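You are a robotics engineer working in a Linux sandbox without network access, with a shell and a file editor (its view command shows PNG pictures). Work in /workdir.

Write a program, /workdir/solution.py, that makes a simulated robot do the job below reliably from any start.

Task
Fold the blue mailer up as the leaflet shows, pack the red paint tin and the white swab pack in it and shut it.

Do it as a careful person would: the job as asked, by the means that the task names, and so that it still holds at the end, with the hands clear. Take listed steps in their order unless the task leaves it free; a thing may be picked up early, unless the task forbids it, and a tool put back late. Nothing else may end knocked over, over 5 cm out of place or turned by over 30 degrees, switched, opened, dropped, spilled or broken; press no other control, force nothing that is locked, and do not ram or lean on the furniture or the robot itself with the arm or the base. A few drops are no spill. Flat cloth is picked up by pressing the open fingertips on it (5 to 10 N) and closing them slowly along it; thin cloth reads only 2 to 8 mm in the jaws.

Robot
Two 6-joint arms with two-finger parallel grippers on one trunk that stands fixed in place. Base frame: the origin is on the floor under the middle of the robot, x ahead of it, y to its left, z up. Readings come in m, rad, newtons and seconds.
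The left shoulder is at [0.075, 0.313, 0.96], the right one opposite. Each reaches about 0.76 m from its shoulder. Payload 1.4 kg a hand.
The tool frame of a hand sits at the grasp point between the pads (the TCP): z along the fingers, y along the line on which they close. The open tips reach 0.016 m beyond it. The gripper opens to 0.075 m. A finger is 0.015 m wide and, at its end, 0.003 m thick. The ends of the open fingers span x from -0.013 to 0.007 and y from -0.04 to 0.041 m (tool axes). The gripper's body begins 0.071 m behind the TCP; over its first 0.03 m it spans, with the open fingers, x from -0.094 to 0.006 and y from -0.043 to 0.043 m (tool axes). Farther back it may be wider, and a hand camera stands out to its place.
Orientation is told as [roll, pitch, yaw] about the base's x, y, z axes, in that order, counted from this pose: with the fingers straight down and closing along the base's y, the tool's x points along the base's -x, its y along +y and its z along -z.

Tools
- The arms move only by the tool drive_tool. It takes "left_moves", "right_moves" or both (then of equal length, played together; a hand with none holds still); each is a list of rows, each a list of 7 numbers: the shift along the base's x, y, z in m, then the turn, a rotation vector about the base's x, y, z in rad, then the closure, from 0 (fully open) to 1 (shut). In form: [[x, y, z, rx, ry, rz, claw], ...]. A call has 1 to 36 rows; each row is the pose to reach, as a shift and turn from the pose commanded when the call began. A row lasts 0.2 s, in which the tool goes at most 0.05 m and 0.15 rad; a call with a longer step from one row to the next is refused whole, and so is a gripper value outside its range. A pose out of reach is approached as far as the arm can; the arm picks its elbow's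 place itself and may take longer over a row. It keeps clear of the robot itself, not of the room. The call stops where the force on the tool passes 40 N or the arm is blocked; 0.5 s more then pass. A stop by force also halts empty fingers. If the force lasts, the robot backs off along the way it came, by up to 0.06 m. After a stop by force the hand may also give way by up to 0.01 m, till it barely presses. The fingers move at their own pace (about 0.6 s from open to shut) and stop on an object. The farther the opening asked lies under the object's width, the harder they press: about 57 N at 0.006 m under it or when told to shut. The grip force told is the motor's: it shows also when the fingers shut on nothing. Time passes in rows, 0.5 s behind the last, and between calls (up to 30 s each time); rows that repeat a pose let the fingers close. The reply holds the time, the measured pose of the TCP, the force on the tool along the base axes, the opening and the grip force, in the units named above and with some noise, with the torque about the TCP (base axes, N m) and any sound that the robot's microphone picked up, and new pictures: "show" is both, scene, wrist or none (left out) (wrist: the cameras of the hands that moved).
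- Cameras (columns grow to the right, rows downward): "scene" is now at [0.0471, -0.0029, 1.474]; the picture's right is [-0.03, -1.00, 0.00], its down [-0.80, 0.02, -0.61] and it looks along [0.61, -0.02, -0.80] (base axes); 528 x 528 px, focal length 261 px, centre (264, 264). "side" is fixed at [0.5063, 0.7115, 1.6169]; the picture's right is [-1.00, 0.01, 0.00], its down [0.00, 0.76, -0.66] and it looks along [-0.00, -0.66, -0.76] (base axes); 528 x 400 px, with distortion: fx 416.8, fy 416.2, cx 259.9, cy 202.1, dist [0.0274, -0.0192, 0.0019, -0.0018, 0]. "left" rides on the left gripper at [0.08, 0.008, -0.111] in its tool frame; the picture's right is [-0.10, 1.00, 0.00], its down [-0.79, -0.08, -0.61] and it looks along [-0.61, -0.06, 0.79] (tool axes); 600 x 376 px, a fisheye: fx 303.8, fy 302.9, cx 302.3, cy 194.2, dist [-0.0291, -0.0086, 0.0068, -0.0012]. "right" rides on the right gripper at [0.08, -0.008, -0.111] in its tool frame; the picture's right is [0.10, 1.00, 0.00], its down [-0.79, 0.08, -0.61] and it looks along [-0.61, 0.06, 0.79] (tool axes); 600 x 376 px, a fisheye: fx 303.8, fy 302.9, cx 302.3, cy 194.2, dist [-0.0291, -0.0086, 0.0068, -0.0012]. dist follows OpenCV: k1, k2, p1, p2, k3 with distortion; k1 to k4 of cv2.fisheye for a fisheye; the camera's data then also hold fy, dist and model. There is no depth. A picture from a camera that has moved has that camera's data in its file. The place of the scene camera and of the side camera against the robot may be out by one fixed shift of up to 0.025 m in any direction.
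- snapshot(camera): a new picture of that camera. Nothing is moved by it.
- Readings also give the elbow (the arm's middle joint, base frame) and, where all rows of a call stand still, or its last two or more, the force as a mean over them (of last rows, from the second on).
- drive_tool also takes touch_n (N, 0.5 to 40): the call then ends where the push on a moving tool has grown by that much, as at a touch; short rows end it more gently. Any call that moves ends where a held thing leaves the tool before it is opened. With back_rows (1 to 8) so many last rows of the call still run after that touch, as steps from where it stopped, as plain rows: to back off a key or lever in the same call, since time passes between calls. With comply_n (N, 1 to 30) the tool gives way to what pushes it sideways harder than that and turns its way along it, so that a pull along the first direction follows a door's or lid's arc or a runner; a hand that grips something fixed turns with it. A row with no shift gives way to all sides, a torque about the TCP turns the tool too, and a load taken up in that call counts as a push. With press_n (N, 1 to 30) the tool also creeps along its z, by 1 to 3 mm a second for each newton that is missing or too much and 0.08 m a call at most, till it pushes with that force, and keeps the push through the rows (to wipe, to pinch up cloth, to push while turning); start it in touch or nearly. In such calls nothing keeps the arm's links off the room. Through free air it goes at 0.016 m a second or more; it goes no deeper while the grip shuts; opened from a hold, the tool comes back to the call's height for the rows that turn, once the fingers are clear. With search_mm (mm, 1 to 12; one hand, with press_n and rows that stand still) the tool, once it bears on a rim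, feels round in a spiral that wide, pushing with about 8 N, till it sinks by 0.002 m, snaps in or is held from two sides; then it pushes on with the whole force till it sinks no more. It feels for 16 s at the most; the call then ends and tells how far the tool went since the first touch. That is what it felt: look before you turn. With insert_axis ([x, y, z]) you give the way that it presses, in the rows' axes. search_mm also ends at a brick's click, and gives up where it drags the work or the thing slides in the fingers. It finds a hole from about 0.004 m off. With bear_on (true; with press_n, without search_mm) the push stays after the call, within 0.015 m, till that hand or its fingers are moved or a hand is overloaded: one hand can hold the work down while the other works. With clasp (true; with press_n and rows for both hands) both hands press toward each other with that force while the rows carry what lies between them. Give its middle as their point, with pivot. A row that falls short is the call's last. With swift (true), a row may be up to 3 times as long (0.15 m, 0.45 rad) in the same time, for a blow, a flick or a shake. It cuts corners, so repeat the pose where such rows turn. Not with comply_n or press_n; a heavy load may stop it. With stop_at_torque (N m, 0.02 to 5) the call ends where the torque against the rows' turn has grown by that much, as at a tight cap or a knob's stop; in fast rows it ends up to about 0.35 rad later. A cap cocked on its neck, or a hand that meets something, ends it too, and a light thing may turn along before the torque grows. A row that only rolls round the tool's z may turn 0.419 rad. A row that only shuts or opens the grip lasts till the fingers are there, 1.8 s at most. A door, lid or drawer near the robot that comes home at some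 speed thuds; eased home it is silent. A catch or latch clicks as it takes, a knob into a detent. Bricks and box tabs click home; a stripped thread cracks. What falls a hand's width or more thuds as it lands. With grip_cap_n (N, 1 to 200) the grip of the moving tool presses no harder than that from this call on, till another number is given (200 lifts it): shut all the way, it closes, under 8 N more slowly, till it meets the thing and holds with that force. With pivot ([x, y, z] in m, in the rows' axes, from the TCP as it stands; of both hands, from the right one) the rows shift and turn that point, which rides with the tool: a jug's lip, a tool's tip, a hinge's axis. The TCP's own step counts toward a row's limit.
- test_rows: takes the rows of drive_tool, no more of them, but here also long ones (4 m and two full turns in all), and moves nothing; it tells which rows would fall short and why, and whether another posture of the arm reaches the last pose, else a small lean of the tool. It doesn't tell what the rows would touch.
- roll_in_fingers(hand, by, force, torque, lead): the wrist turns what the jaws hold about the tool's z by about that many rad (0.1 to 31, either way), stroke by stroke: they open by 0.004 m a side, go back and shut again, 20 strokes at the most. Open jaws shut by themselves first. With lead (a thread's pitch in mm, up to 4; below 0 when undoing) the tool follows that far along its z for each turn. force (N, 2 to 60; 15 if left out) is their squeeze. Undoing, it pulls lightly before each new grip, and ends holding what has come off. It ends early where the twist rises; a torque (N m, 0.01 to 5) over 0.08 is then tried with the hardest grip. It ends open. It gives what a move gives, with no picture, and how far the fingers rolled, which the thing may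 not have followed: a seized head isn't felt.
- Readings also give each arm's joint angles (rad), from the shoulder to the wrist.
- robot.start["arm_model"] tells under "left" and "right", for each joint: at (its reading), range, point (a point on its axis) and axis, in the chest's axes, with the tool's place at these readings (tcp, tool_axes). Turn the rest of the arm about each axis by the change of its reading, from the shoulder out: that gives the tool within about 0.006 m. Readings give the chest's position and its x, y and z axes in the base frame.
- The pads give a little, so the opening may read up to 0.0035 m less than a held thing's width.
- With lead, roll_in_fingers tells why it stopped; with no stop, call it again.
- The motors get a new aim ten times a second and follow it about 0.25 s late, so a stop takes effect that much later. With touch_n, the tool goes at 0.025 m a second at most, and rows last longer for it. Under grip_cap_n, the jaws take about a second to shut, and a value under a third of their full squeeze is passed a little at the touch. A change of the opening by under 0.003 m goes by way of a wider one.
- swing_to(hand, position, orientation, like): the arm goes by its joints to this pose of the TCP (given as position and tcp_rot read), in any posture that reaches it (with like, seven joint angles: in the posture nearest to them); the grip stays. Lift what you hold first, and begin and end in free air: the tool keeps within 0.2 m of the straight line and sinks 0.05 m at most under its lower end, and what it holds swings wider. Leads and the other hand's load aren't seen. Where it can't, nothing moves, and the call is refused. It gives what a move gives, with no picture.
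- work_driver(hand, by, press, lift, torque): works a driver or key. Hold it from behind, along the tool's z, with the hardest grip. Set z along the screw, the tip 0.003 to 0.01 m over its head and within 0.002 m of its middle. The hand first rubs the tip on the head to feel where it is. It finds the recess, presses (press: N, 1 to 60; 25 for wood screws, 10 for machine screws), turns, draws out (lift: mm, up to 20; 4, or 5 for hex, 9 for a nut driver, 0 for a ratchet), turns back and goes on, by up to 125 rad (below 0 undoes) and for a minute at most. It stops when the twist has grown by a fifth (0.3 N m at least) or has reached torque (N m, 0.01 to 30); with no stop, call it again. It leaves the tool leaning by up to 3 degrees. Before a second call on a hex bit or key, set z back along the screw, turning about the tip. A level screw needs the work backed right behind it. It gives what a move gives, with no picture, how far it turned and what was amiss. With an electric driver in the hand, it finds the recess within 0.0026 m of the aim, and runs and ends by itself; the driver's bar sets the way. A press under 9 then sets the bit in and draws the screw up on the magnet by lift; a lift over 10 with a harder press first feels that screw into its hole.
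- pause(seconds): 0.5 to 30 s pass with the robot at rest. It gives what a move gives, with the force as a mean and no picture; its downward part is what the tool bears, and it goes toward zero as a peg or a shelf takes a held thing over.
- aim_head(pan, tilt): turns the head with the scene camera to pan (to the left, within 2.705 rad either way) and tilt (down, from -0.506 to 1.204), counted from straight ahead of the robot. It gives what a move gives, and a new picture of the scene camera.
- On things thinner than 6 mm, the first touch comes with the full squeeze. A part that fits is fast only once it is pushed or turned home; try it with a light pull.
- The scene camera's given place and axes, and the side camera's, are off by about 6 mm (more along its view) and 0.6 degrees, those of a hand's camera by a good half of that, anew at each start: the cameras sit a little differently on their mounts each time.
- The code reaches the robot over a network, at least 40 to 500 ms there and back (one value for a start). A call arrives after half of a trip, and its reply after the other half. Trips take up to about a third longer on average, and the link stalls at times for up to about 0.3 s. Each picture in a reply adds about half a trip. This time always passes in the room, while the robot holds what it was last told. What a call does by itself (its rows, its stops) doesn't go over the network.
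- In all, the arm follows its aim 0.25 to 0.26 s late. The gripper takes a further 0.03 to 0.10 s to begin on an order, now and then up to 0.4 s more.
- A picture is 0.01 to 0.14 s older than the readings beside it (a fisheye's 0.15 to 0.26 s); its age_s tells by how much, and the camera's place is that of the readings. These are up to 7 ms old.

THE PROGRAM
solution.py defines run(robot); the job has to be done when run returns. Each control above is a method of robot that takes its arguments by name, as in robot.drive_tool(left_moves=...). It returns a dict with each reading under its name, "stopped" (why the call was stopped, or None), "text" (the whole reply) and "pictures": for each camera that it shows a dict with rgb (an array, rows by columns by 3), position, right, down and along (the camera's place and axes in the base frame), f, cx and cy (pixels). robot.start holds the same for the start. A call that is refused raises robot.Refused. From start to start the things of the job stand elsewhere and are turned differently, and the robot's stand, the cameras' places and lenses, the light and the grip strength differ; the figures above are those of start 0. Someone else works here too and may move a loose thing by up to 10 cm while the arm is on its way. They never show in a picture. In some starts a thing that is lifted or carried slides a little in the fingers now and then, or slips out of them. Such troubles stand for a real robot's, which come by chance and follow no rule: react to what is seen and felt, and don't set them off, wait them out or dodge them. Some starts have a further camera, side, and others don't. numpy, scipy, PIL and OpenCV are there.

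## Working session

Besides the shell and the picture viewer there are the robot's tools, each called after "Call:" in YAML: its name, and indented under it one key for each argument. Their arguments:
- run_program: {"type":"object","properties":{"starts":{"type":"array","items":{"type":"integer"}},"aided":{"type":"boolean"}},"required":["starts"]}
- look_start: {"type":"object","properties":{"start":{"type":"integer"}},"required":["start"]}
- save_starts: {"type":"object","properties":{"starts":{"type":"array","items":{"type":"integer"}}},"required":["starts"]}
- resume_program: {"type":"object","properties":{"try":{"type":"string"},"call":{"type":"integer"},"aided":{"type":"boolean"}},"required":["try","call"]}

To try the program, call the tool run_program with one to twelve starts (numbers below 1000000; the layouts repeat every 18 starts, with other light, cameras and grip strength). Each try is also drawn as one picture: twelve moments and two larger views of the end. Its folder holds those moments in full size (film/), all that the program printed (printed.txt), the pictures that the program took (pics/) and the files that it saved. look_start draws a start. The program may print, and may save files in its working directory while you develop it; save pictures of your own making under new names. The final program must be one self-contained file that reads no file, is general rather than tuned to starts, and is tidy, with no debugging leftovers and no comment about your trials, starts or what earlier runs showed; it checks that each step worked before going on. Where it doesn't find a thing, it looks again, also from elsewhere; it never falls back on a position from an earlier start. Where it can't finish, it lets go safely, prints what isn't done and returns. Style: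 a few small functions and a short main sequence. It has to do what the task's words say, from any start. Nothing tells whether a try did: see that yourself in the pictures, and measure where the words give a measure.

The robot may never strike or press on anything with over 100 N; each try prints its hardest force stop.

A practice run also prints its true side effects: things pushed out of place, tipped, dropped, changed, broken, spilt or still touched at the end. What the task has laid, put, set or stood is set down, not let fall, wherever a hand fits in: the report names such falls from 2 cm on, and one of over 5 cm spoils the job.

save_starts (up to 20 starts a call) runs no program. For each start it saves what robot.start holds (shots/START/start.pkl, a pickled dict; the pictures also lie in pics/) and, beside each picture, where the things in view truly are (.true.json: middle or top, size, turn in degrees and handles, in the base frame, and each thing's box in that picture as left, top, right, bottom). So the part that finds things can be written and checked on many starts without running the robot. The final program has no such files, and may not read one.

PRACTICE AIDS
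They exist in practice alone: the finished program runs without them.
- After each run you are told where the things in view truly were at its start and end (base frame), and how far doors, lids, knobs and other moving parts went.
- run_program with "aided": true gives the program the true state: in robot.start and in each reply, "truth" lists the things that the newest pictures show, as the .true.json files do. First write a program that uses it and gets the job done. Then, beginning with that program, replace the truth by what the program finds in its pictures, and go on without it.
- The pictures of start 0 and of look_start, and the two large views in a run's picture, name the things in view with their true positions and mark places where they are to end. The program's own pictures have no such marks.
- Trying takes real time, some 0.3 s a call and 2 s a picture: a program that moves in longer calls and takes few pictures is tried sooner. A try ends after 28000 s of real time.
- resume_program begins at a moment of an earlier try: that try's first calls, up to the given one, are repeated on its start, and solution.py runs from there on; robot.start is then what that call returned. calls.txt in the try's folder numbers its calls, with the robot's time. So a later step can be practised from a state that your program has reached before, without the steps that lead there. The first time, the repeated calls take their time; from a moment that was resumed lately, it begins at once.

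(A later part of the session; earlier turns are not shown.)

View /tmp/m088.png

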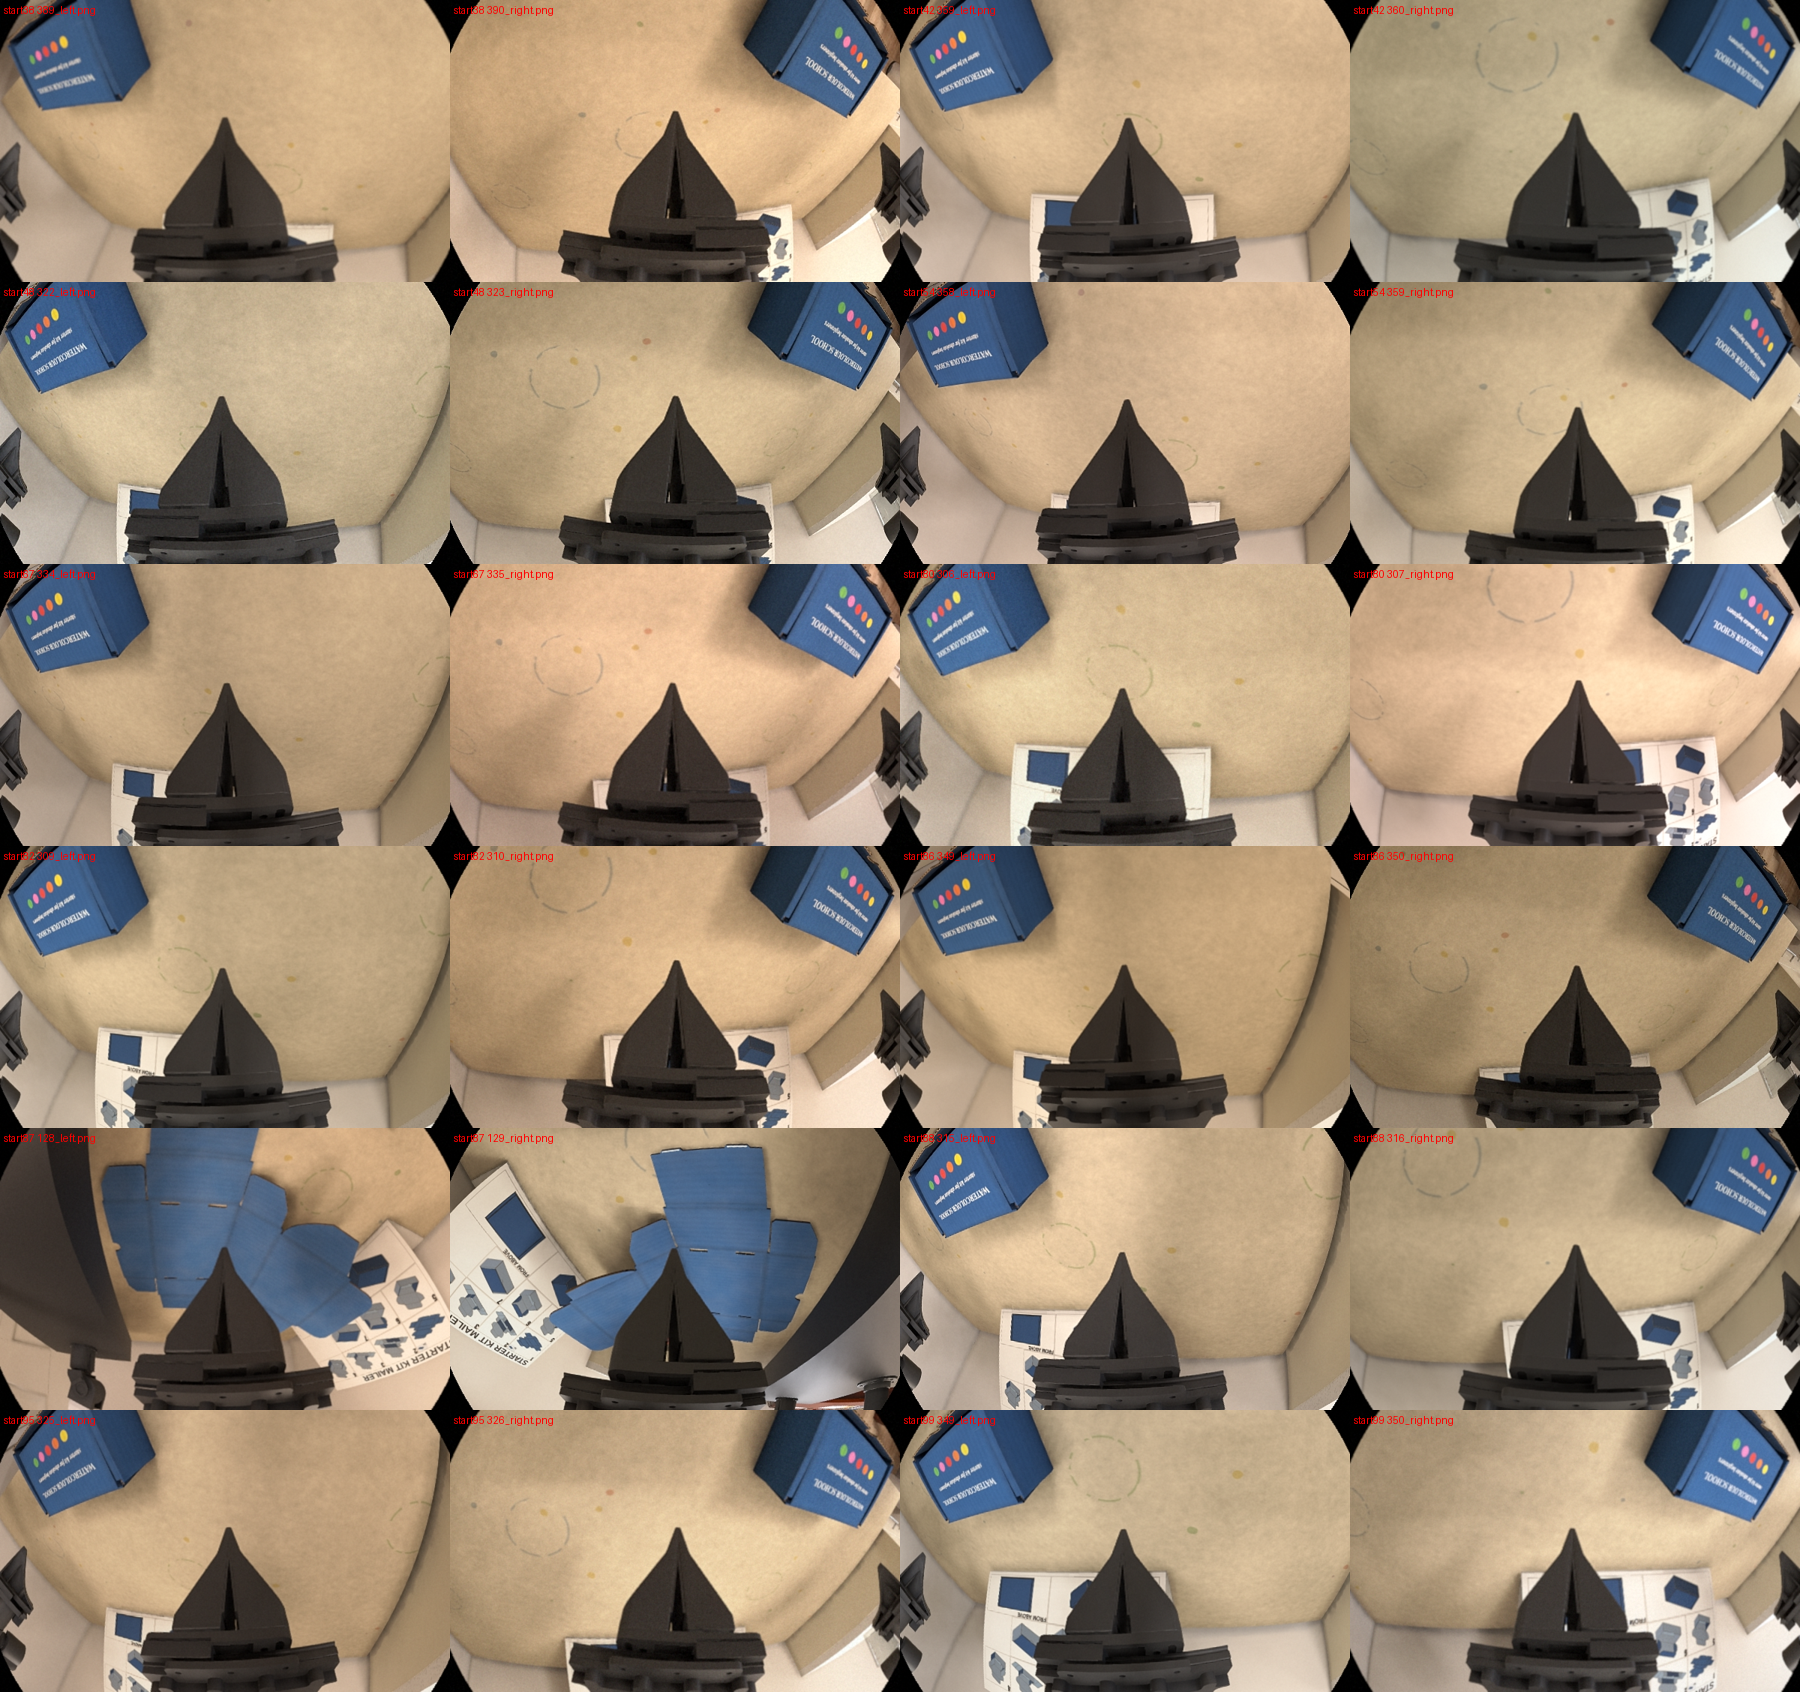

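View /workdir/runs/088_start87/film.png

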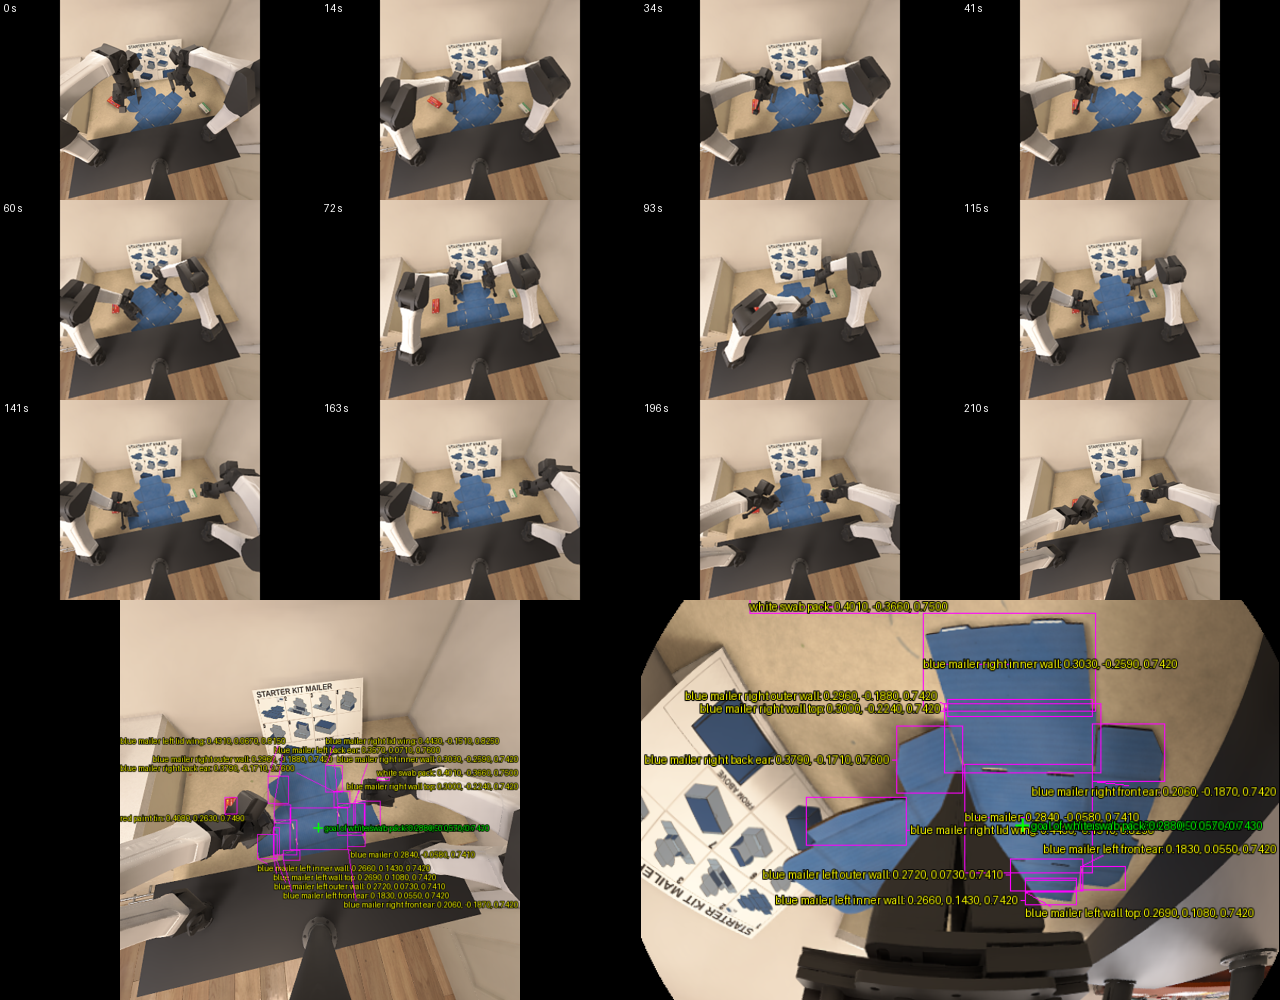

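```bash
cd /workdir && ls runs/088_start87 runs/088_start87/film; cat runs/088_start87/calls.txt | sed -n 48,111p | paste - - - ; grep -n "class Worker" solution.py; sed -n '/^class Worker/,/^def find_blank/p' solution.py
```

```text
runs/088_start87:
calls.txt
film
film.png
pics
printed.txt
solution.py

runs/088_start87/film:
00_0s.png
01_14s.png
02_34s.png
03_41s.png
04_60s.png
05_72s.png
06_93s.png
07_115s.png
08_141s.png
09_163s.png
10_196s.png
11_210s.png
48 66.3 s snapshot	49 66.4 s snapshot	50 66.5 s snapshot
51 70.3 s drive_tool	52 72.0 s drive_tool	53 73.6 s drive_tool
54 75.9 s drive_tool	55 78.7 s drive_tool	56 80.5 s drive_tool
57 80.6 s snapshot	58 80.7 s snapshot	59 87.5 s drive_tool
60 92.9 s drive_tool	61 95.7 s drive_tool	62 99.1 s drive_tool
63 103.2 s drive_tool	64 106.2 s drive_tool	65 108.9 s drive_tool
66 114.8 s drive_tool	67 115.7 s drive_tool	68 118.5 s drive_tool
69 122.5 s drive_tool	70 125.1 s drive_tool	71 128.1 s drive_tool
72 131.5 s drive_tool	73 131.6 s snapshot	74 131.7 s snapshot
75 131.8 s snapshot	76 137.1 s drive_tool	77 138.1 s drive_tool
78 141.1 s drive_tool	79 143.7 s drive_tool	80 146.8 s drive_tool
81 149.8 s drive_tool	82 153.1 s drive_tool	83 153.2 s snapshot
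84 153.3 s snapshot	85 153.4 s snapshot	86 158.8 s drive_tool
87 159.8 s drive_tool	88 162.8 s drive_tool	89 165.4 s drive_tool
90 168.0 s drive_tool	91 170.9 s drive_tool	92 174.3 s drive_tool
93 174.4 s snapshot	94 174.5 s snapshot	95 174.6 s snapshot
96 180.0 s drive_tool	97 181.0 s drive_tool	98 183.9 s drive_tool
99 186.5 s drive_tool	100 189.7 s drive_tool	101 192.7 s drive_tool
102 196.1 s drive_tool	103 196.1 s snapshot	104 196.2 s snapshot
105 196.4 s snapshot	106 198.0 s drive_tool	107 201.0 s drive_tool
108 203.6 s drive_tool	109 204.6 s drive_tool	110 207.6 s drive_tool
111 210.2 s drive_tool		
469:class Worker:
class Worker:
    """Moves both hands in the mailer's frame and keeps the belief up to date."""

    def __init__(self, robot):
        self.robot = robot
        self.arms = {name: Arm(name, robot.start) for name in HANDS}
        self.belief = Belief()
        self.reply, self.pictures = robot.start, []
        self.place, self.placed = (350, 0), False
        self.holder = self.pinch = None
        self.loose, self.clicks = [], 0

    def frame(self):
        """Origin and axes in which paths are given: the mailer's or, until it lies there, those of its work place."""
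        x = self.belief.mean.copy()
        if not self.placed:
            x[Belief.POSE[[0, 1, 3]]] = *self.place, -90
        return self.belief.frame(x)

    def tip(self, name, at=TIP):
        """Where a point of a hand truly is, in the mailer's frame."""
        (place, hand), (origin, frame) = self.arms[name].pose(), self.frame()
        return (place + hand @ at - origin) @ frame

    def here(self, name, at=None):
        """The last path point of a hand."""
        arm, (origin, frame) = self.arms[name], self.frame()
        place, hand = arm.pose(arm.goal)
        at = arm.at if at is None else np.array(at, float)
        return Way((place + hand @ at - origin) @ frame, frame.T @ hand, arm.gap, arm.force @ frame, at)

    def leg(self, ends, speed):
        """Aims, row by row, for the hands to go straight to these path points together."""
        origin, frame = self.frame()
        starts = {name: self.here(name, end.at) for name, end in ends.items()}
        swings = {name: turn_of(end.hand @ starts[name].hand.T) for name, end in ends.items()}
        count = int(np.ceil(max(max(np.linalg.norm(end.place - starts[name].place) / speed,
                                    np.linalg.norm(swings[name]) / min(6.5, speed * 0.6),
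                                    np.linalg.norm(end.force - starts[name].force) / 2.5, 0.1)
                                for name, end in ends.items())))
        rows = []
        for share in np.arange(1, count + 1) / count:
            row = {}
            for name, end in ends.items():
                arm, start = self.arms[name], starts[name]
                place = start.place + share * (end.place - start.place)
                force = start.force + share * (end.force - start.force)
                aim = arm.step(origin + frame @ place, frame @ turn(share * swings[name]) @ start.hand,
                               frame @ force, start.at)
                arm.gap = start.gap + share * (end.gap - start.gap)
                row[name] = (*aim, arm.gap)
            rows.append(row)
        return rows

    def move(self, speed=30, hold=0, **paths):
        """Drive the hands along paths, point by point together; speed is in mm a row."""
        options = {key: paths.pop(key) for key in list(paths) if key not in HANDS}
        rows = []
        for i in range(max(map(len, paths.values()))):
            rows += self.leg({name: path[i] for name, path in paths.items() if i < len(path)},
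                             speed[min(i, len(speed) - 1)] if np.ndim(speed) else speed)
        self.play(rows + [{}] * hold, options)

    def play(self, rows, options):
        """Send rows of aims in calls that the robot accepts. Card that gives way between the fingers
        ends a call early: then go on."""
        moving = {name for row in rows for name in row} or HANDS
        for _ in range(12):
            last, fine = {name: (*arm.aim, arm.gap) for name, arm in self.arms.items()}, []
            stay, last = last, {name: last[name] for name in moving}
            for row in rows:
                row = {**last, **row}
                swings = {name: turn_of(row[name][1] @ last[name][1].T) for name in row}
                count = int(1 + max(max(np.linalg.norm(row[name][0] - last[name][0]) / 48,
                                        np.linalg.norm(swings[name]) / 8.4) for name in row))
                for share in np.arange(1, count + 1) / count:
                    fine.append({name: (last[name][0] + share * (row[name][0] - last[name][0]),
                                        turn(share * swings[name]) @ last[name][1], row[name][2]) for name in row})
                last = row
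            done = self.send(fine[:36], options)
            if done == len(fine):
                return
            rows = fine[done:]
            if self.reply['stopped']:
                moving, rows = HANDS, [{**stay, **row} for row in rows]

    def send(self, rows, options):
        """One call of the robot; returns how many of its rows are done."""
        moves = {}
        for name in rows[0]:
            place, hand = self.arms[name].aim
            moves[name + '_moves'] = [[*map(float, (row[name][0] - place) / 1000),
                                       *map(float, np.radians(turn_of(row[name][1] @ hand.T))),
                                       float(np.clip(1 - row[name][2] / OPEN, 0, 1))] for row in rows]
        try:
            reply = self.reply = self.robot.drive_tool(**moves, **options)
        except self.robot.Refused:
            for arm in self.arms.values():
                arm.goal = arm.reading
            raise Mishap('a move was refused') from None
        self.clicks += reply['text'].count('click')
        for name, arm in self.arms.items():
            arm.read(reply)
            arm.aim = arm.read_pose if reply['stopped'] else rows[-1].get(name, arm.aim)[:2]
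        early = re.search(r'row (\d+).*left the tool', reply['stopped'] or '')
        if early:
            return max(0, min(int(early[1]), len(rows)) - 2)
        if reply['stopped']:
            for arm in self.arms.values():
                arm.relax()
        if reply['stopped'] or 'out of reach' in reply['text']:
            raise Mishap('a hand was stopped')
        return len(rows)

    def settle(self):
        """With both hands in free air, take out what is left between the aims and the hands."""
        for arm in self.arms.values():
            (p0, r0), (p1, r1) = arm.forward(arm.goal)[:2], arm.forward(arm.reading)[:2]
            if np.linalg.norm(p1 - p0) > 3.5:
                arm.aim, arm.goal = (arm.aim[0] + p1 - p0, r1 @ r0.T @ arm.aim[1]), arm.reading

    def picture(self, name):
        reply = self.robot.snapshot(camera=name)
        self.clicks += reply['text'].count('click')
        return Picture(name, reply['pictures'][name], self.arms.get(name))

    def look(self, *cameras, rough=False):
        """Fit the belief to new pictures. If they do not agree with it, search again for a mailer
        that has been moved. Returns whether they show the mailer."""
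        self.pictures, fits = [self.picture(name) for name in cameras], []
        for doubt in ((0, 0), (50, 12)):
            belief = copy.deepcopy(self.belief)
            belief.loosen(*doubt)
            if not rough or any(doubt):
                belief.sweep(self.pictures)
            support = [belief.update([picture], rough)[0] for picture in self.pictures]
            agreement = np.mean([belief.agreement(picture) for picture in self.pictures])
            fits.append((sum(support) * agreement ** 4, sum(support), belief))
            if agreement > 0.92:
                break
        _, support, belief = max(fits, key=lambda fit: fit[0])
        if support < 35 * len(cameras):
            return False
        self.belief.mean, self.belief.cov = belief.mean, belief.cov
        self.recalibrate()
        return True

    def recalibrate(self):
        for name, arm in self.arms.items():
            arm.offset = self.belief.mean[Belief.CAMERA[name][6:]]


def find_blank(worker):
```

```bash
cd /workdir && sed -n '/^def press(/,/^def ear_path/p' solution.py; sed -n '/^def shove/,/^def topple_path/p' solution.py;  grep -n "^def " solution.py | awk -F'[ (]' '{printf "%s%s ", $1,$2}'
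```

```text
def press(place, hand, force, gap=0):
    """Path that sets the fingertips on the card at (u, v) and bears down."""
    way = Way((*place, 3 + rest_height(hand, gap)), hand, gap)
    return [way.moved(0, 0, 50), way.moved(0, 0, 5), way.moved(0, 0, -1), way.but(force=(0, 0, -force))]


def unpress(worker, name, up=50):
    way = worker.here(name).but(force=np.zeros(3))
    return [way, way.moved(0, 0, up)]


def unloaded(path):
    return [way.but(force=np.zeros(3)) for way in path]


def finger_points(gap):
    """Points on the two fingers, in the tool's frame."""
    depths = [-55, -37, -12, 16]
    return np.array([(x, s * (gap / 2 + y), z) for z in range(16, -55, -2) for s in (-1, 1)
                     for x in np.linspace(np.interp(z, depths, [-94, -55, -30, -9]), 6, 7)
                     for y in (0, np.interp(z, depths, [27, 17, 8, 3]))])


def against(panel, u, v, angles, hand, push=0, face=1):
    """Path point at which the shut fingers, their tips at (u, v), lie against a panel's outer face (inner: -1)."""
    rot = panel_frames(angles)[panel][0]
    place, inward = on(panel, u, v, angles)
    points = (finger_points(0) - TIP) @ hand.T @ rot + [u, v, 0]
    outline = np.array(PANELS[panel][3], np.float32)
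    depth = max(face * w for a, b, w in points if cv2.pointPolygonTest(outline, (a, b), False) >= 0)
    return Way(place + (1.5 - face * (1.5 + depth)) * inward, hand, 0, face * push * inward)


def blend(angle, knots, *rows):
    return [np.interp(angle, knots, row) for row in rows]


ASIDE = Way((205, 0, 110), tool(75, 20, -15))
AWAY = Way((270, 20, 125), tool(50, 20, -10), OPEN)
OVERLOOK = Way((205, 50, 110), tool(10, 5, -15))


def topple_path():
    """Path on which the shut left hand lays the upright lid back on the table, so that the base rears up."""
    path = []
    for slope in (86, 70, 55, 40, 25, 10, 0):
        pitch, tilt = blend(slope, (0, 86), (25, 45), (25, 45))
        back = max(65, slope)
        path.append(against('lid', -45, 228, {'back': back, 'base': back - slope}, tool(-90, pitch, tilt), face=-1))
    return [path[0].moved(-40, -40, 0)] + path + [path[-1].but(force=(0, 0, -4))]


def grasp_front(base, front, gap=0, depth=22, press=0):
    """The right hand astride the front wall."""
    angles = {'base': base, 'front': front}
    place, inward = on('front', 62, depth - 123, angles)
    return Way(place + 1.5 * inward, turn([90 - base - front, 0, 0]) @ tool(90, 0, -35), gap, (0, 0, -press))


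def ear_path(wall, slope, angles):
def shove(worker, room):
    """Push the mailer away from the robot by the foot of its back wall."""
    foot = against('back', 0, 73, {'back': worker.belief.angles()['back']}, tool(-90, 20, 20), face=-1)
    near, far = foot.moved(0, -14, 0), foot.moved(0, room, 0)
    worker.move(speed=(30, 15, 6, 15), left=[near.moved(-20, -10, 80), near, far, near, near.moved(-40, -10, 90)])
    worker.move(left=sided('left', [ASIDE]), hold=1)
    worker.belief.mean[Belief.POSE[0]] += room
    review(worker, *HANDS, shift=8, yaw=4)


def topple(worker, name):
    """The other hand lays the lid back, so that the base rears up and this one can get at the front wall."""
    other = OTHER[name]
    worker.move(speed=(30, 15, 12), **{other: sided(name, topple_path()),
                                       name: sided(name, [Way((215, -40, 190), tool(70, 20, -25), OPEN)])})
    worker.move(**{other: unpress(worker, other) + sided(other, [Way((220, 110, 150), tool(60, 20, -20))])}, hold=1)


def stand_front_wall(worker, name):
    """Take the front wall of the toppled mailer and lay the base down under it. The hand draws the mailer
    forward at first, so that the rising lid catches on nothing behind it."""
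    belief = worker.belief
    base = belief.angles()['base']
    hand = grasp_front(max(base, 58), 0).hand
    above, astride = (grasp_front(base, 0, OPEN, depth).but(hand=hand) for depth in (-30, 22))
    go(worker, name, [above, astride], speed=(30, 15))
    go(worker, name, [astride.but(gap=0)], hold=2)
    if not pinches(worker, name):
        go(worker, name, [astride, above])
        raise Mishap('the front wall is not in the fingers')
    room = max(0, 300 - distance(worker))
    go(worker, name, [grasp_front(tipped, front, press=2).moved(0, np.interp(front, (37, 75), (-10, room)), 0)
                      for tipped, front in ((base - 8, 18), (base - 17, 37), (base - 26, 54), (20, 75), (10, 90),
                                            (0, 105), (0, 88))], speed=12)
    belief.mean[Belief.POSE[0]] += room
    belief.expect('base', 0, 0.05)
    belief.expect('front', 88, 3)
    anchor(worker, name)


def straighten_back_wall(worker, name):
    """Push the back wall, which the folding has opened, upright again by the lid's flat wing."""
    path = [nudge(slope) for slope in (60, 75, 85, 95)]
    go(worker, name, unloaded([path[0].moved(90, 0, 30), path[0].moved(50, 10, 15)]) + path, speed=(30, 20, 20, 12))
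    go(worker, name, unloaded([path[1], path[0].moved(110, 0, 30)]), speed=(12, 20))


def prebend_side(worker, name):
    """With a fingertip under the side wall: bend it up once, so that it stays raised, and come back under it."""
    path = raise_path()
    low = path[0].moved(40, 0, 0)
    work(worker, name, path, speed=12)
    work(worker, name, unloaded(path[-2::-1] + [low, low.moved(0, 20, 70)]), speed=15)
    worker.belief.expect(name + ' outer', 41, 5)
    straighten_back_wall(worker, name)
    go(worker, name, unloaded([low.moved(0, 20, 70), UNDER.moved(35, -2, 5), UNDER.moved(0, 0, 2)]), speed=(30, 20, 12))


def anchor(worker, name):
    """Note how the front wall sits in the hand that pinches it."""
    rot, shift = panel_frames(worker.belief.angles())['front']
    hand = worker.belief.frame()[1].T @ worker.arms[name].pose()[1]
    worker.holder, worker.pinch = name, Way((worker.tip(name) - shift) @ rot, rot.T @ hand)


def holding(worker, base=0, front=86, force=(0, 0, -7)):
    """Path point at which the holding hand keeps the base and the front wall at these angles."""
    rot, shift = panel_frames({'base': base, 'front': front})['front']
    return Way(rot @ worker.pinch.place + shift, rot @ worker.pinch.hand, 0, force)


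def track(worker):
    """The mailer has gone along with the hand that holds it."""
    if not pinches(worker, worker.holder):
        raise Mishap('the mailer has slipped out of the fingers')
    belief, pinch, (place, hand) = worker.belief, worker.pinch, worker.arms[worker.holder].pose()
    wall = hand @ pinch.hand.T
    across = wall[:, 0] @ belief.frame()[1]
    belief.mean[Belief.POSE[3]] += np.degrees(np.arctan2(across[1], across[0]))
    origin, frame = belief.frame()
    foot = np.array([pinch.place[0], -59, 0])
    belief.mean[Belief.POSE[:2]] += (place + hand @ TIP + wall @ (foot - pinch.place) - origin - frame @ foot)[:2]
    belief.loosen(1.5, 1)


def carry(worker):
    """Slide the held mailer to its work place, square to the robot."""
    worker.belief.mean[Belief.POSE[[0, 1, 3]]] = *worker.place, -90
    worker.move(speed=12, **{worker.holder: [holding(worker, force=(0, 0, 0))] * 2 + [holding(worker)]})
    track(worker)


def work(worker, name, path, front=86, **options):
    """One hand follows a path, while the other holds the front wall at this angle against the push."""
    path = sided(name, path)
    braced = [holding(worker, 0, front, -way.force * [0.7, 0.7, 0] - 7 * UP) for way in path]
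    worker.move(**{name: path, worker.holder: braced}, **options)


def get_under_side(worker, name):
    """The holding hand tips the mailer back, so that a fingertip can slip under the side wall."""
    free = (0, 0, 0)
    go(worker, name, [UNDER.moved(45, -3, 40)])
    worker.move(speed=(12, 20, 12), **{worker.holder: [holding(worker, 20, 78, free)],
                                       name: sided(name, [UNDER.moved(45, -3, 30), UNDER.moved(35, -2, 0), UNDER])})
    worker.move(speed=8, **{worker.holder: [holding(worker, force=free)] * 3 + [holding(worker)],
                            name: sided(name, [side_way(20, 0, -55, 2, v=-30)])})
    track(worker)


def fold_wing(worker, name, stiff):
    """One finger swings a wing of the lid round; with the other behind the lid, the hand then pinches it nearly flat.
    The lid gives way forward until the wing's crease does."""
    angles, path = worker.belief.angles(), []
    hand = tool(90, -2, -60)
    for angle in (0, 15, 30, 45, 60, 80, 100, 115, 130, 145, 158, 170):
        slopes = (103, 107, 104, 97, 90) if stiff else (90, 93, 94, 93, 90)
        radii = (45, 46, 45, 41, 41, 46) if stiff else (42, 41, 40, 38, 39, 46)
        slope, radius = blend(angle, (0, 15, 30, 60, 100, 140), (angles['back'] + angles['lid'], *slopes), radii)
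        place, inward = on('right wing', 87 + radius, 196, {'back': 88, 'lid': slope - 88, 'right wing': angle})
        gap = min(66, 3 + 46 * np.sin(np.radians(angle)) + max(0, 135 - angle) / 2 + 60 * (angle < 90))
        path.append(Way(place - 1.5 * inward, hand, gap, 2.5 * inward * (0 < angle < 150), (0, gap / 2 + 1.5, 16)))
    first = path[0].moved(0, 15, 0)
    wide = path[-1].moved(0, -54, 0, gap=OPEN, at=(0, OPEN / 2 + 1.5, 16))
    go(worker, name, [first.moved(50, -30, 5), first.moved(30, 0, 0), first])
    for part in (path[:3], path[3:5], path[5:8]):
        work(worker, name, part, speed=10)
    work(worker, name, path[8:], speed=8, hold=1)
    go(worker, name, [wide, wide.moved(80, 0, 15), ASIDE.moved(0, 0, 30)], speed=(12, 25, 30), hold=1)
    worker.belief.expect(name + ' wing', 90, 8)
    worker.belief.expect('back', 88, 2)
    worker.belief.expect('lid', 3, 6)


def grasp_tuck(slope, lid, tuck, gap=0, out=0, push=0, drag=0):
    """The right hand astride the side edge of the tuck flap,
    pushing the lid forward and dragging it toward its hinge."""
    angles = {'back': slope, 'lid': lid, 'tuck': tuck}
    place, inward = on('tuck', 55 + out * 0.77, 278 + out * 0.64, angles)
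    hand = turn([slope + lid + tuck - 90, 0, 0]) @ tool(90, 0, -50)
    edge = on('tuck', 55 + out * 0.77, 239 + out * 0.64, angles)[0]
    force = panel_frames(angles)['lid'][0] @ [0, -drag, push]
    return Way(edge + 1.5 * inward, hand, gap, force, TIP + (edge - place) @ hand)


def fold_tuck(worker, name, peak=112):
    """Pinch the tuck flap and bend it over."""
    slope, lid, tuck = (worker.belief.angles()[crease] for crease in ('back', 'lid', 'tuck'))
    beside, astride = (grasp_tuck(slope, lid, tuck, 60, out) for out in (45, 0))
    go(worker, name, [beside.moved(70, -20, -40), beside, astride], speed=(30, 25, 12))
    go(worker, name, [astride.but(gap=0)], hold=2)
    if not pinches(worker, name):
        raise Mishap('the tuck flap is not in the fingers')
    work(worker, name, [grasp_tuck(slope, -angle * 0.29, angle) for angle in np.linspace(tuck + 15, peak, 7)],
         speed=10, hold=1)
    work(worker, name, [grasp_tuck(slope, lid, tuck) for lid, tuck in ((-22, 90), (-10, 70), (0, 62))], speed=12)


def crease_lid(worker, name):
    """Bend the lid forward by the pinched tuck flap, so that it stays leaning."""
    go(worker, name, [grasp_tuck(90, lid, min(58, 68 - lid), push=push, drag=6)
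                      for lid, push in ((0, 0), (12, 1), (24, 2.5), (34, 3), (44, 2.5))], speed=10, hold=1)
    go(worker, name, [grasp_tuck(90, lid, 72 - lid, drag=drag)
                      for lid, drag in ((36, 4), (26, 4), (16, 4), (16, 0))], speed=10, hold=1)
    clear = grasp_tuck(90, 16, 54, 24, 55)
    go(worker, name, [grasp_tuck(90, 16, 54, 24), clear, clear.moved(70, 0, 0), ASIDE], speed=(8, 15, 30), hold=1)


def on_lid(lid, along, push=2):
    """The open right hand pushing with its rear fingertip on the lid, which leans forward by this angle."""
    place, inward = on('lid', 8, along, {'back': 90, 'lid': lid})
    return Way(place, tool(90, 0, -32), OPEN, push * inward, (6, -OPEN / 2, 16))


def over_tuck(lid, tuck):
    """The open right hand, upright, with its front fingertip on the tuck flap."""
    place = on('tuck', 0, 273, {'back': 90, 'lid': lid, 'tuck': tuck})[0]
    return Way(place, tool(90, 8, -15), OPEN, at=(0, OPEN / 2, 16))


def on_tuck(lid, tuck, squeeze=0, push=0):
    """The open right hand with its front fingertip on the tuck flap, squeezing it toward the lid's hinge and pushing
    the lid forward. The finger's pad is set so that the flap lies flat on it when it is folded just far enough."""
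    angles = {'back': 88, 'lid': lid + 2, 'tuck': tuck}
    place = on('tuck', 8, 266, angles)[0]
    out = place - on('lid', 8, 124, angles)[0]
    out /= np.linalg.norm(out)
    hand = turn([max(lid, 47) - 69, 0, 0]) @ tool(90, 0, -32)
    return Way(place, hand, OPEN, push * cross([1, 0, 0], out) - squeeze * out, (6, OPEN / 2, 16))


BACKSTOP = against('back', 2, 106, {'back': 90}, tool(15, -13, -66))
BEHIND = [BACKSTOP.moved(150, 20, 25, hand=tool(35, 10, -50)), BACKSTOP.moved(70, 22, 8, hand=tool(20, -5, -62)),
          BACKSTOP.moved(0, 15, 0)]


def backed(worker, path, hold=1, brace=0):
    """The right hand follows a path, while the left stands behind the back wall, so that the mailer stays."""
    braced = [BACKSTOP.but(force=(0, -max(brace, 0.6 * way.force[1]), 0)) for way in path]
    worker.move(speed=5, hold=hold, right=path, left=sided('left', braced))


def turn_tuck_down(worker):
    """Fold the tuck flap round with a fingertip, and lay that finger's pad along it."""
    angles = worker.belief.angles()
    lid = angles['back'] + angles['lid'] - 90
    first, lid = over_tuck(lid, angles['tuck']), min(lid, 25)
    worker.move(speed=(30, 25, 10), right=[first.moved(120, 0, 60), first.moved(0, 0, 35), first])
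    backed(worker, [over_tuck(lid + more, tuck) for more, tuck in ((4, 75), (6, 95), (8, 110), (14, 112))], brace=1)
    backed(worker, [on_tuck(43, 105, 4.5, 2.5)], hold=0)


def lead_in_tuck(worker):
    """Lead the edge of the tuck flap in behind the front wall, with the lid bearing on the rear fingertip.
    The springy card pushes the fingers off their path, so each step starts from where the lid has got to."""
    lid, lead = 47, 0
    for _ in range(10):
        way = on_tuck(lid, 111, 8, 3.8)
        forward = on_tuck(lid + 1, 111).place - way.place
        backed(worker, [way.moved(*lead * forward)])
        miss = worker.tip('right', way.at) - way.place
        reached = lid + miss @ forward / (forward @ forward)
        if miss @ cross([1, 0, 0], forward) > 20 * np.linalg.norm(forward):
            break
        if reached > 71:
            backed(worker, [on_tuck(reached, 104, 1, 1.5).moved(*lead * forward / 2)], hold=0)
            return
        lid, lead = min(74, max(reached, lid - 3) + 7), np.clip(lead + 0.7 * (lid - reached), 0, 8)
    raise Mishap('the tuck flap does not go in')


def shut_lid(worker):
    """Lead the tuck flap in and push the lid home."""
    go(worker, 'left', [*BEHIND, BACKSTOP], speed=(30, 25, 20, 8))
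    turn_tuck_down(worker)
    lead_in_tuck(worker)
< truncated lines 297-391 >
...lose the hand on an item and lift it a little; let go again if it is not in the fingers."""
    worker.move(speed=(20, 10), **{name: [way.moved(0, 0, 30), way]})
    worker.move(**{name: [way.but(gap=0)]}, hold=4, grip_cap_n=25)
    worker.move(speed=10, **{name: [way.moved(0, 0, 18, gap=0)]})
    if holds(worker, name, item):
        return True
    worker.move(speed=10, **{name: [way.but(gap=worker.arms[name].gap), way, way, hover(way)]}, grip_cap_n=200)
    return False


def pick(worker, name, item):
    """Take an item from the desk, checking from close above that it still lies where it was seen.
    Returns how the hand holds it."""
    spot = None
    for _ in range(8):
        if not spot:
            spot = locate(worker, item, name)
            if not spot:
                raise Trouble(f'the {item} is not to be seen')
            worker.move(**{name: lookout(name)})
        way, grip = plan_grasp(worker, name, item, spot)
        if way:
            worker.move(**{name: [hover(way)]}, hold=1)
            guess, spot = spot, find_item(worker, worker.picture(name), item)
            if (not spot or np.hypot(*np.subtract(spot, guess)[:2]) > 25
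                    or abs((spot[2] - guess[2] + 90) % 180 - 90) > 20):
                continue
            way, grip = plan_grasp(worker, name, item, spot)
        if not way:
            draw_in(worker, name, item, spot)
        elif grasp(worker, name, item, way):
            return grip
        spot = None
    raise Trouble(f'the {item} cannot be picked up')


def holds(worker, name, item):
    return abs(worker.arms[name].width - ITEMS[item][1]) < 7


def set_down(worker, name, item, way):
    """Lower the item until it lies flat. One that has swung round in the fingers lands on its end:
    then the hand draws it over that end."""
    way, length = way.but(gap=0), ITEMS[item][0]
    toward = way.hand[:, 0] * [1, 1, 0] / np.linalg.norm(way.hand[:2, 0])
    worker.move(speed=(10, 4), **{name: [way.moved(0, 0, w) for w in (6, -2)]}, hold=1)
    for _ in range(3):
        high = worker.tip(name)[2] - way.place[2]
        if high < 16 or not holds(worker, name, item):
            return
        away = -0.3 * length * toward
        worker.move(speed=8, hold=1, **{name: [
            way.moved(*(high + 12) * UP), way.moved(*away + (high + 12) * UP),
            way.moved(*away + high * UP, force=(0, 0, -10)),
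            way.moved(*0.5 * high * UP, force=(0, 0, -8)), way.moved(0, 0, -2)]})


def put(worker, name, item, way, route):
    """Carry the item along a route, set it down and draw the hand up. Returns whether it was still held."""
    worker.move(speed=20, **{name: [point.but(gap=0) for point in route]}, hold=1)
    if holds(worker, name, item):
        set_down(worker, name, item, way)
    held, here = holds(worker, name, item), worker.here(name).but(gap=ITEMS[item][1] + 10)
    worker.move(**{name: [here]}, hold=2, grip_cap_n=200)
    worker.move(speed=(12, 25), **{name: [here.moved(0, 0, 25),
                                          here.but(place=[*here.place[:2], max(110, here.place[2] + 25)])]})
    return held


def park(worker, name, item):
    """Lay an item beside the mailer, where no hand passes low and it is easy to reach."""
    (origin, frame), (middle, axes) = worker.frame(), worker.belief.frame()
    blank = (np.concatenate([outline[0] for outline in OUTLINES]) @ axes.T + middle - origin) @ frame
    out = max([315, *(SIDE[name] * blank[np.abs(blank[:, 1] - 125) < 80, 0] + 58)])
    lean, _, along = pick(worker, name, item)
    way = item_grasp((SIDE[name] * out, 125, 90), 0, lean, 0, along)
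    return put(worker, name, item, way, [way.moved(0, 0, 20)])


def pack(worker, name, item, height):
    """Lay an item lengthwise in the mailer, at this height. It comes in high and from the front, clear of the lid's
    wing, and the hand leans away from the lid."""
    s, (lean, _, along) = SIDE[name], pick(worker, name, item)
    if not 0 <= lean < 35:
        way = item_grasp((s * 260, 60, 90), 0, lean, 0, along)
        put(worker, name, item, way, [way.moved(0, 0, 20)])
        return False
    beside = item_grasp((s * 230, -15, 90 + 80 * s), 0, lean, 0, along)
    high = ITEMS[item][0] / 2 + 76
    worker.move(speed=20, **{name: [beside.moved(0, 0, w, gap=0) for w in (20, high)]}, hold=1)
    review(worker, OTHER[name], shift=2, yaw=1)
    way = item_grasp((0, 2, 90 + 90 * s), height + 2, lean, 0, along)
    way = way.but(hand=turn([7, 0, 0]) @ way.hand)
    route = [way.but(place=(s * 140, -25, high)), way.but(place=(s * 20, -20, high)), way.moved(0, -3, 75)]
    held = put(worker, name, item, way, route)
    go(worker, name, [ASIDE.moved(-70, -25, 10), AWAY], hold=1)
    review(worker, *HANDS, shift=4)
    spot = locate(worker, item, name)
    return abs(spot[0]) < 80 and abs(spot[1]) < 55 if spot else held


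# ---------------------------------------------------------------- main sequence

def unload(worker, name):
    """If an item is still in the fingers, lower it onto the desk beside the mailer."""
    if worker.arms[name].gap < 1 and worker.arms[name].width > 40:
        way = worker.here(name, TIP).but(force=np.zeros(3))
        low = way.but(place=(SIDE[name] * 280, 40, 2 + rest_height(way.hand, 62)))
        worker.move(speed=(15, 20, 15, 5), hold=1, **{name: [
            way.but(place=[*way.place[:2], 130]), low.moved(0, 0, 120), low.moved(0, 0, 15), low]})


def withdraw(worker):
    """Draw both hands back along their fingers and put them aside, the one that steadies the mailer last."""
    for name in sorted(HANDS[::-1], key=lambda name: name == worker.holder):
        with contextlib.suppress(Mishap):
            unload(worker, name)
        way = worker.here(name, TIP)
        way = way.but(place=worker.tip(name), force=np.zeros(3), gap=min(OPEN, worker.arms[name].width + 14))
        back = way.moved(*(10 * UP - 70 * way.hand[:, 2]))
        for path in ([way], [back, back.moved(SIDE[name] * 60, 0, 20)], sided(name, [ASIDE])):
            with contextlib.suppress(Mishap):
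                worker.move(speed=15, hold=1, grip_cap_n=200, **{name: path})
    worker.holder = None
    worker.settle()


def attempt(worker, failure, step, *args, tries=4):
    """Make a step again until it has worked."""
    for _ in range(tries):
        try:
            if step(worker, *args):
                return
            print('Not yet:', failure)
        except Mishap as mishap:
            print('Not yet:', mishap)
            withdraw(worker)
            angles = worker.belief.angles()
            review(worker, *HANDS, shift=10, yaw=5, expected={crease: angles[crease] for crease in worker.loose})
    raise Trouble(failure)


def hold_by(worker, name):
    """This hand takes the mailer by its front wall and brings it to the work place."""
    if worker.holder != name:
        take_hold(worker, name)
        review(worker, OTHER[name])
        anchor(worker, name)
        carry(worker)


def seek_blank(worker):
    for pan in (0.0, 0.3, -0.3):
        if find_blank(worker):
            return
        worker.belief = Belief()
        worker.move(**both([AWAY.moved(60, 0, 90)]), hold=1)
        worker.robot.aim_head(pan=pan, tilt=0.92)
    if not find_blank(worker):
        raise Trouble('the mailer is not to be seen')


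def lay_out(worker):
    seek_blank(worker)
    x, y = worker.belief.mean[Belief.POSE[:2]]
    worker.place = np.clip(350, x - 70, x), np.clip(y, -115, 0)
    worker.move(**both([Way((200, 10, 215), tool(20, 10, 0), OPEN)]))
    calibrate(worker)
    for name, item in zip(HANDS, ITEMS):
        attempt(worker, f'the {item} is not laid aside', park, name, item)
        worker.move(**{name: lookout(name, 190, 80)}, hold=1)
    review(worker, *HANDS)


def raise_wing(worker):
    worker.loose = ['right wing']
    slide(worker)
    squeeze_wing(worker)
    slide(worker, 40)
    return worker.belief.angles()['right wing'] > 5


def raise_back_wall(worker):
    angles = worker.belief.angles()
    if angles['back'] < 15 and angles['right wing'] < 15:
        attempt(worker, "the lid's wing is not raised", raise_wing, tries=8)
    worker.loose = ['back', 'right wing']
    if angles['back'] < 15:
        lift_lid(worker)
    elif distance(worker) < 270:
        shove(worker, 290 - distance(worker))
    overbend_back_wall(worker, angles['back'] >= 15)
    return review(worker, *HANDS, shift=5, expected={'back': 65, 'right wing': 28})['back'] > 48


def raise_front_wall(worker):
    worker.loose = ['back', 'base', 'front']
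    if worker.belief.angles()['base'] < 40:
        if worker.belief.angles()['back'] < 45:
            attempt(worker, 'the back wall is not raised', raise_back_wall)
        if distance(worker) < 296:
            shove(worker, 305 - distance(worker))
        topple(worker, 'left')
        if review(worker, *HANDS, shift=6, yaw=3, expected={'back': 62, 'base': 62})['base'] < 40:
            return False
    stand_front_wall(worker, 'left')
    worker.place = max(366, worker.place[0]), worker.place[1]
    carry(worker)
    go(worker, 'right', [ASIDE], hold=1)
    review(worker, 'right', shift=0, yaw=0, expected={'back': 60})
    return True


def fold_ears(worker, name, again=()):
    """Fold in those ears of a side that are not in yet, and those of the walls named."""
    ears = {wall: f'{name} {wall} ear' for wall in ('back', 'front')}
    worker.loose = ['back', 'front', *ears.values()]
    hold_by(worker, OTHER[name])
    due = [wall for wall, ear in ears.items() if worker.belief.angles()[ear] <= 55 or wall in again]
    for wall in due:
        fold_ear(worker, name, wall)
    worker.belief.expect('back', worker.belief.angles()['back'], 5)
    angles = review(worker, name, shift=4, expected={ears[wall]: 88 for wall in due})
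    anchor(worker, worker.holder)
    carry(worker)
    return all(angles[ear] > 55 for ear in ears.values())


def clear_wing(worker, name):
    worker.loose = ['front', name + ' wing']
    hold_by(worker, OTHER[name])
    for _ in range(3):
        if open_wing(worker, name):
            return


def roll_side(worker, name, first):
    if locked(worker, name):
        return True
    if worker.belief.angles()[name + ' outer'] > 47:
        raise Trouble(f'the {name} side wall has sprung open')
    clear_wing(worker, name)
    if not first:
        attempt(worker, f'the {name} ears are not folded in', fold_ears, name, ['front'])
    worker.loose = ['back', 'front', name + ' outer']
    get_under_side(worker, name)
    if first:
        prebend_side(worker, name)
        turn_over_propped(worker, name)
    else:
        turn_over(worker, name)
    lock_side(worker, name)
    review(worker, name, yaw=1)
    return True


def make_room(worker):
    """Bring the open box to where it is packed, and let go of it."""
    clear_wing(worker, 'right')
    worker.loose = []
    x, y = worker.place
    worker.place = max(380, x), min(0, y + 50)
    carry(worker)
    release_front(worker)
    review(worker, *HANDS, yaw=1)
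    worker.move(**both([AWAY]))
    return True


def fold_lid_wing(worker, name, stiff):
    worker.loose = ['lid', name + ' wing']
    hold_by(worker, OTHER[name])
    fold_wing(worker, name, stiff)
    return review(worker, name, shift=0, yaw=0, expected={name + ' wing': 60}, spread=28)[name + ' wing'] > 78


def fold_tuck_flap(worker):
    worker.loose = ['lid', 'tuck']
    hold_by(worker, 'right')
    fold_tuck(worker, 'left')
    release_front(worker)
    crease_lid(worker, 'left')
    return review(worker, 'left', shift=5, expected={'lid': 22, 'tuck': 50}, spread=9)['tuck'] > 25


def shut(worker):
    worker.loose, angles = ['lid', 'tuck'], worker.belief.angles()
    if angles['back'] + angles['lid'] > 132:
        raise Trouble('the lid is not shut')
    shut_lid(worker)
    angles = review(worker, *HANDS, shift=5, expected={'lid': 76, 'tuck': 80}, spread=14)
    return angles['back'] + angles['lid'] > 163


STEPS = (('the back wall is not raised', raise_back_wall),
         ('the front wall is not raised', raise_front_wall),
         ('the right ears are not folded in', fold_ears, 'right'),
         ('the left ears are not folded in', fold_ears, 'left'),
         ('the left side wall is not locked', roll_side, 'left', True),
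         ('the right side wall is not locked', roll_side, 'right', False),
         ('the box is not ready for packing', make_room),
         ('the tin is not packed', pack, 'left', 'tin', 3),
         ('the swab pack is not packed', pack, 'right', 'swab pack', 22),
         ("the lid's right wing is not folded", fold_lid_wing, 'right', False),
         ("the lid's left wing is not folded", fold_lid_wing, 'left', True),
         ('the tuck flap is not folded', fold_tuck_flap),
         ('the lid is not shut', shut))


def run(robot):
    worker, due = Worker(robot), list(STEPS)
    try:
        lay_out(worker)
        while due:
            attempt(worker, *due[0])
            due.pop(0)
    except Trouble as trouble:
        withdraw(worker)
        print('Stopped:', trouble)
        print('Not done:', '; '.join(step[0] for step in due))
30:defcross 35:defturn 40:defturn_of 44:deftool 160:defpanels 185:defoutline_points 207:defpanel_frames 621:deffind_blank 646:deffind_item 685:defmirrored 691:defsided 695:defboth 699:defcalibrate 713:defarc 719:defon 725:defsprung 730:defrest_height 735:defreach 741:defdistance 746:defclamp 761:deflet_go 770:defreview 785:defslide 811:defsqueeze_wing 831:deflid_path 843:defpress 849:defunpress 854:defunloaded 858:deffinger_points 866:defagainst 876:defblend 885:deftopple_path 895:defgrasp_front 902:defear_path 916:defside_way 922:defdie 927:defnudge 935:defgo 940:defpinches 945:deftake_hold 965:deffold_ear 983:defraise_path 987:defpropping 993:defturning 1000:defleaning 1006:defturn_top 1024:defturn_over_propped 1038:defturn_over 1046:defseat 1051:defbear_on_side 1068:deflock_side 1092:deflocked 1096:defopen_wing 1110:deflower_wing 1119:deflift_lid 1133:defoverbend_back_wall 1150:defshove 1160:deftopple 1168:defstand_front_wall 1190:defstraighten_back_wall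 1197:defprebend_side 1208:defanchor 1215:defholding 1221:deftrack 1235:defcarry 1242:defwork 1249:defget_under_side 1260:deffold_wing 1284:defgrasp_tuck 1295:deffold_tuck 1308:defcrease_lid 1318:defon_lid 1324:defover_tuck 1330:defon_tuck 1346:defbacked 1352:defturn_tuck_down 1362:deflead_in_tuck 1381:defshut_lid 1394:defrelease_front 1404:defreachable 1412:defitem_grasp 1419:defhover 1423:defplan_grasp 1435:defdraw_in 1453:deflookout 1457:deflook_past_arm 1467:deflocate 1479:defgrasp 1490:defpick 1516:defholds 1520:defset_down 1537:defput 1549:defpark 1559:defpack 1583:defunload 1592:defwithdraw 1607:defattempt 1622:defhold_by 1631:defseek_blank 1642:deflay_out 1654:defraise_wing 1662:defraise_back_wall 1675:defraise_front_wall 1693:deffold_ears 1708:defclear_wing 1716:defroll_side 1736:defmake_room 1749:deffold_lid_wing 1756:deffold_tuck_flap 1765:defshut 1789:defrun 
```

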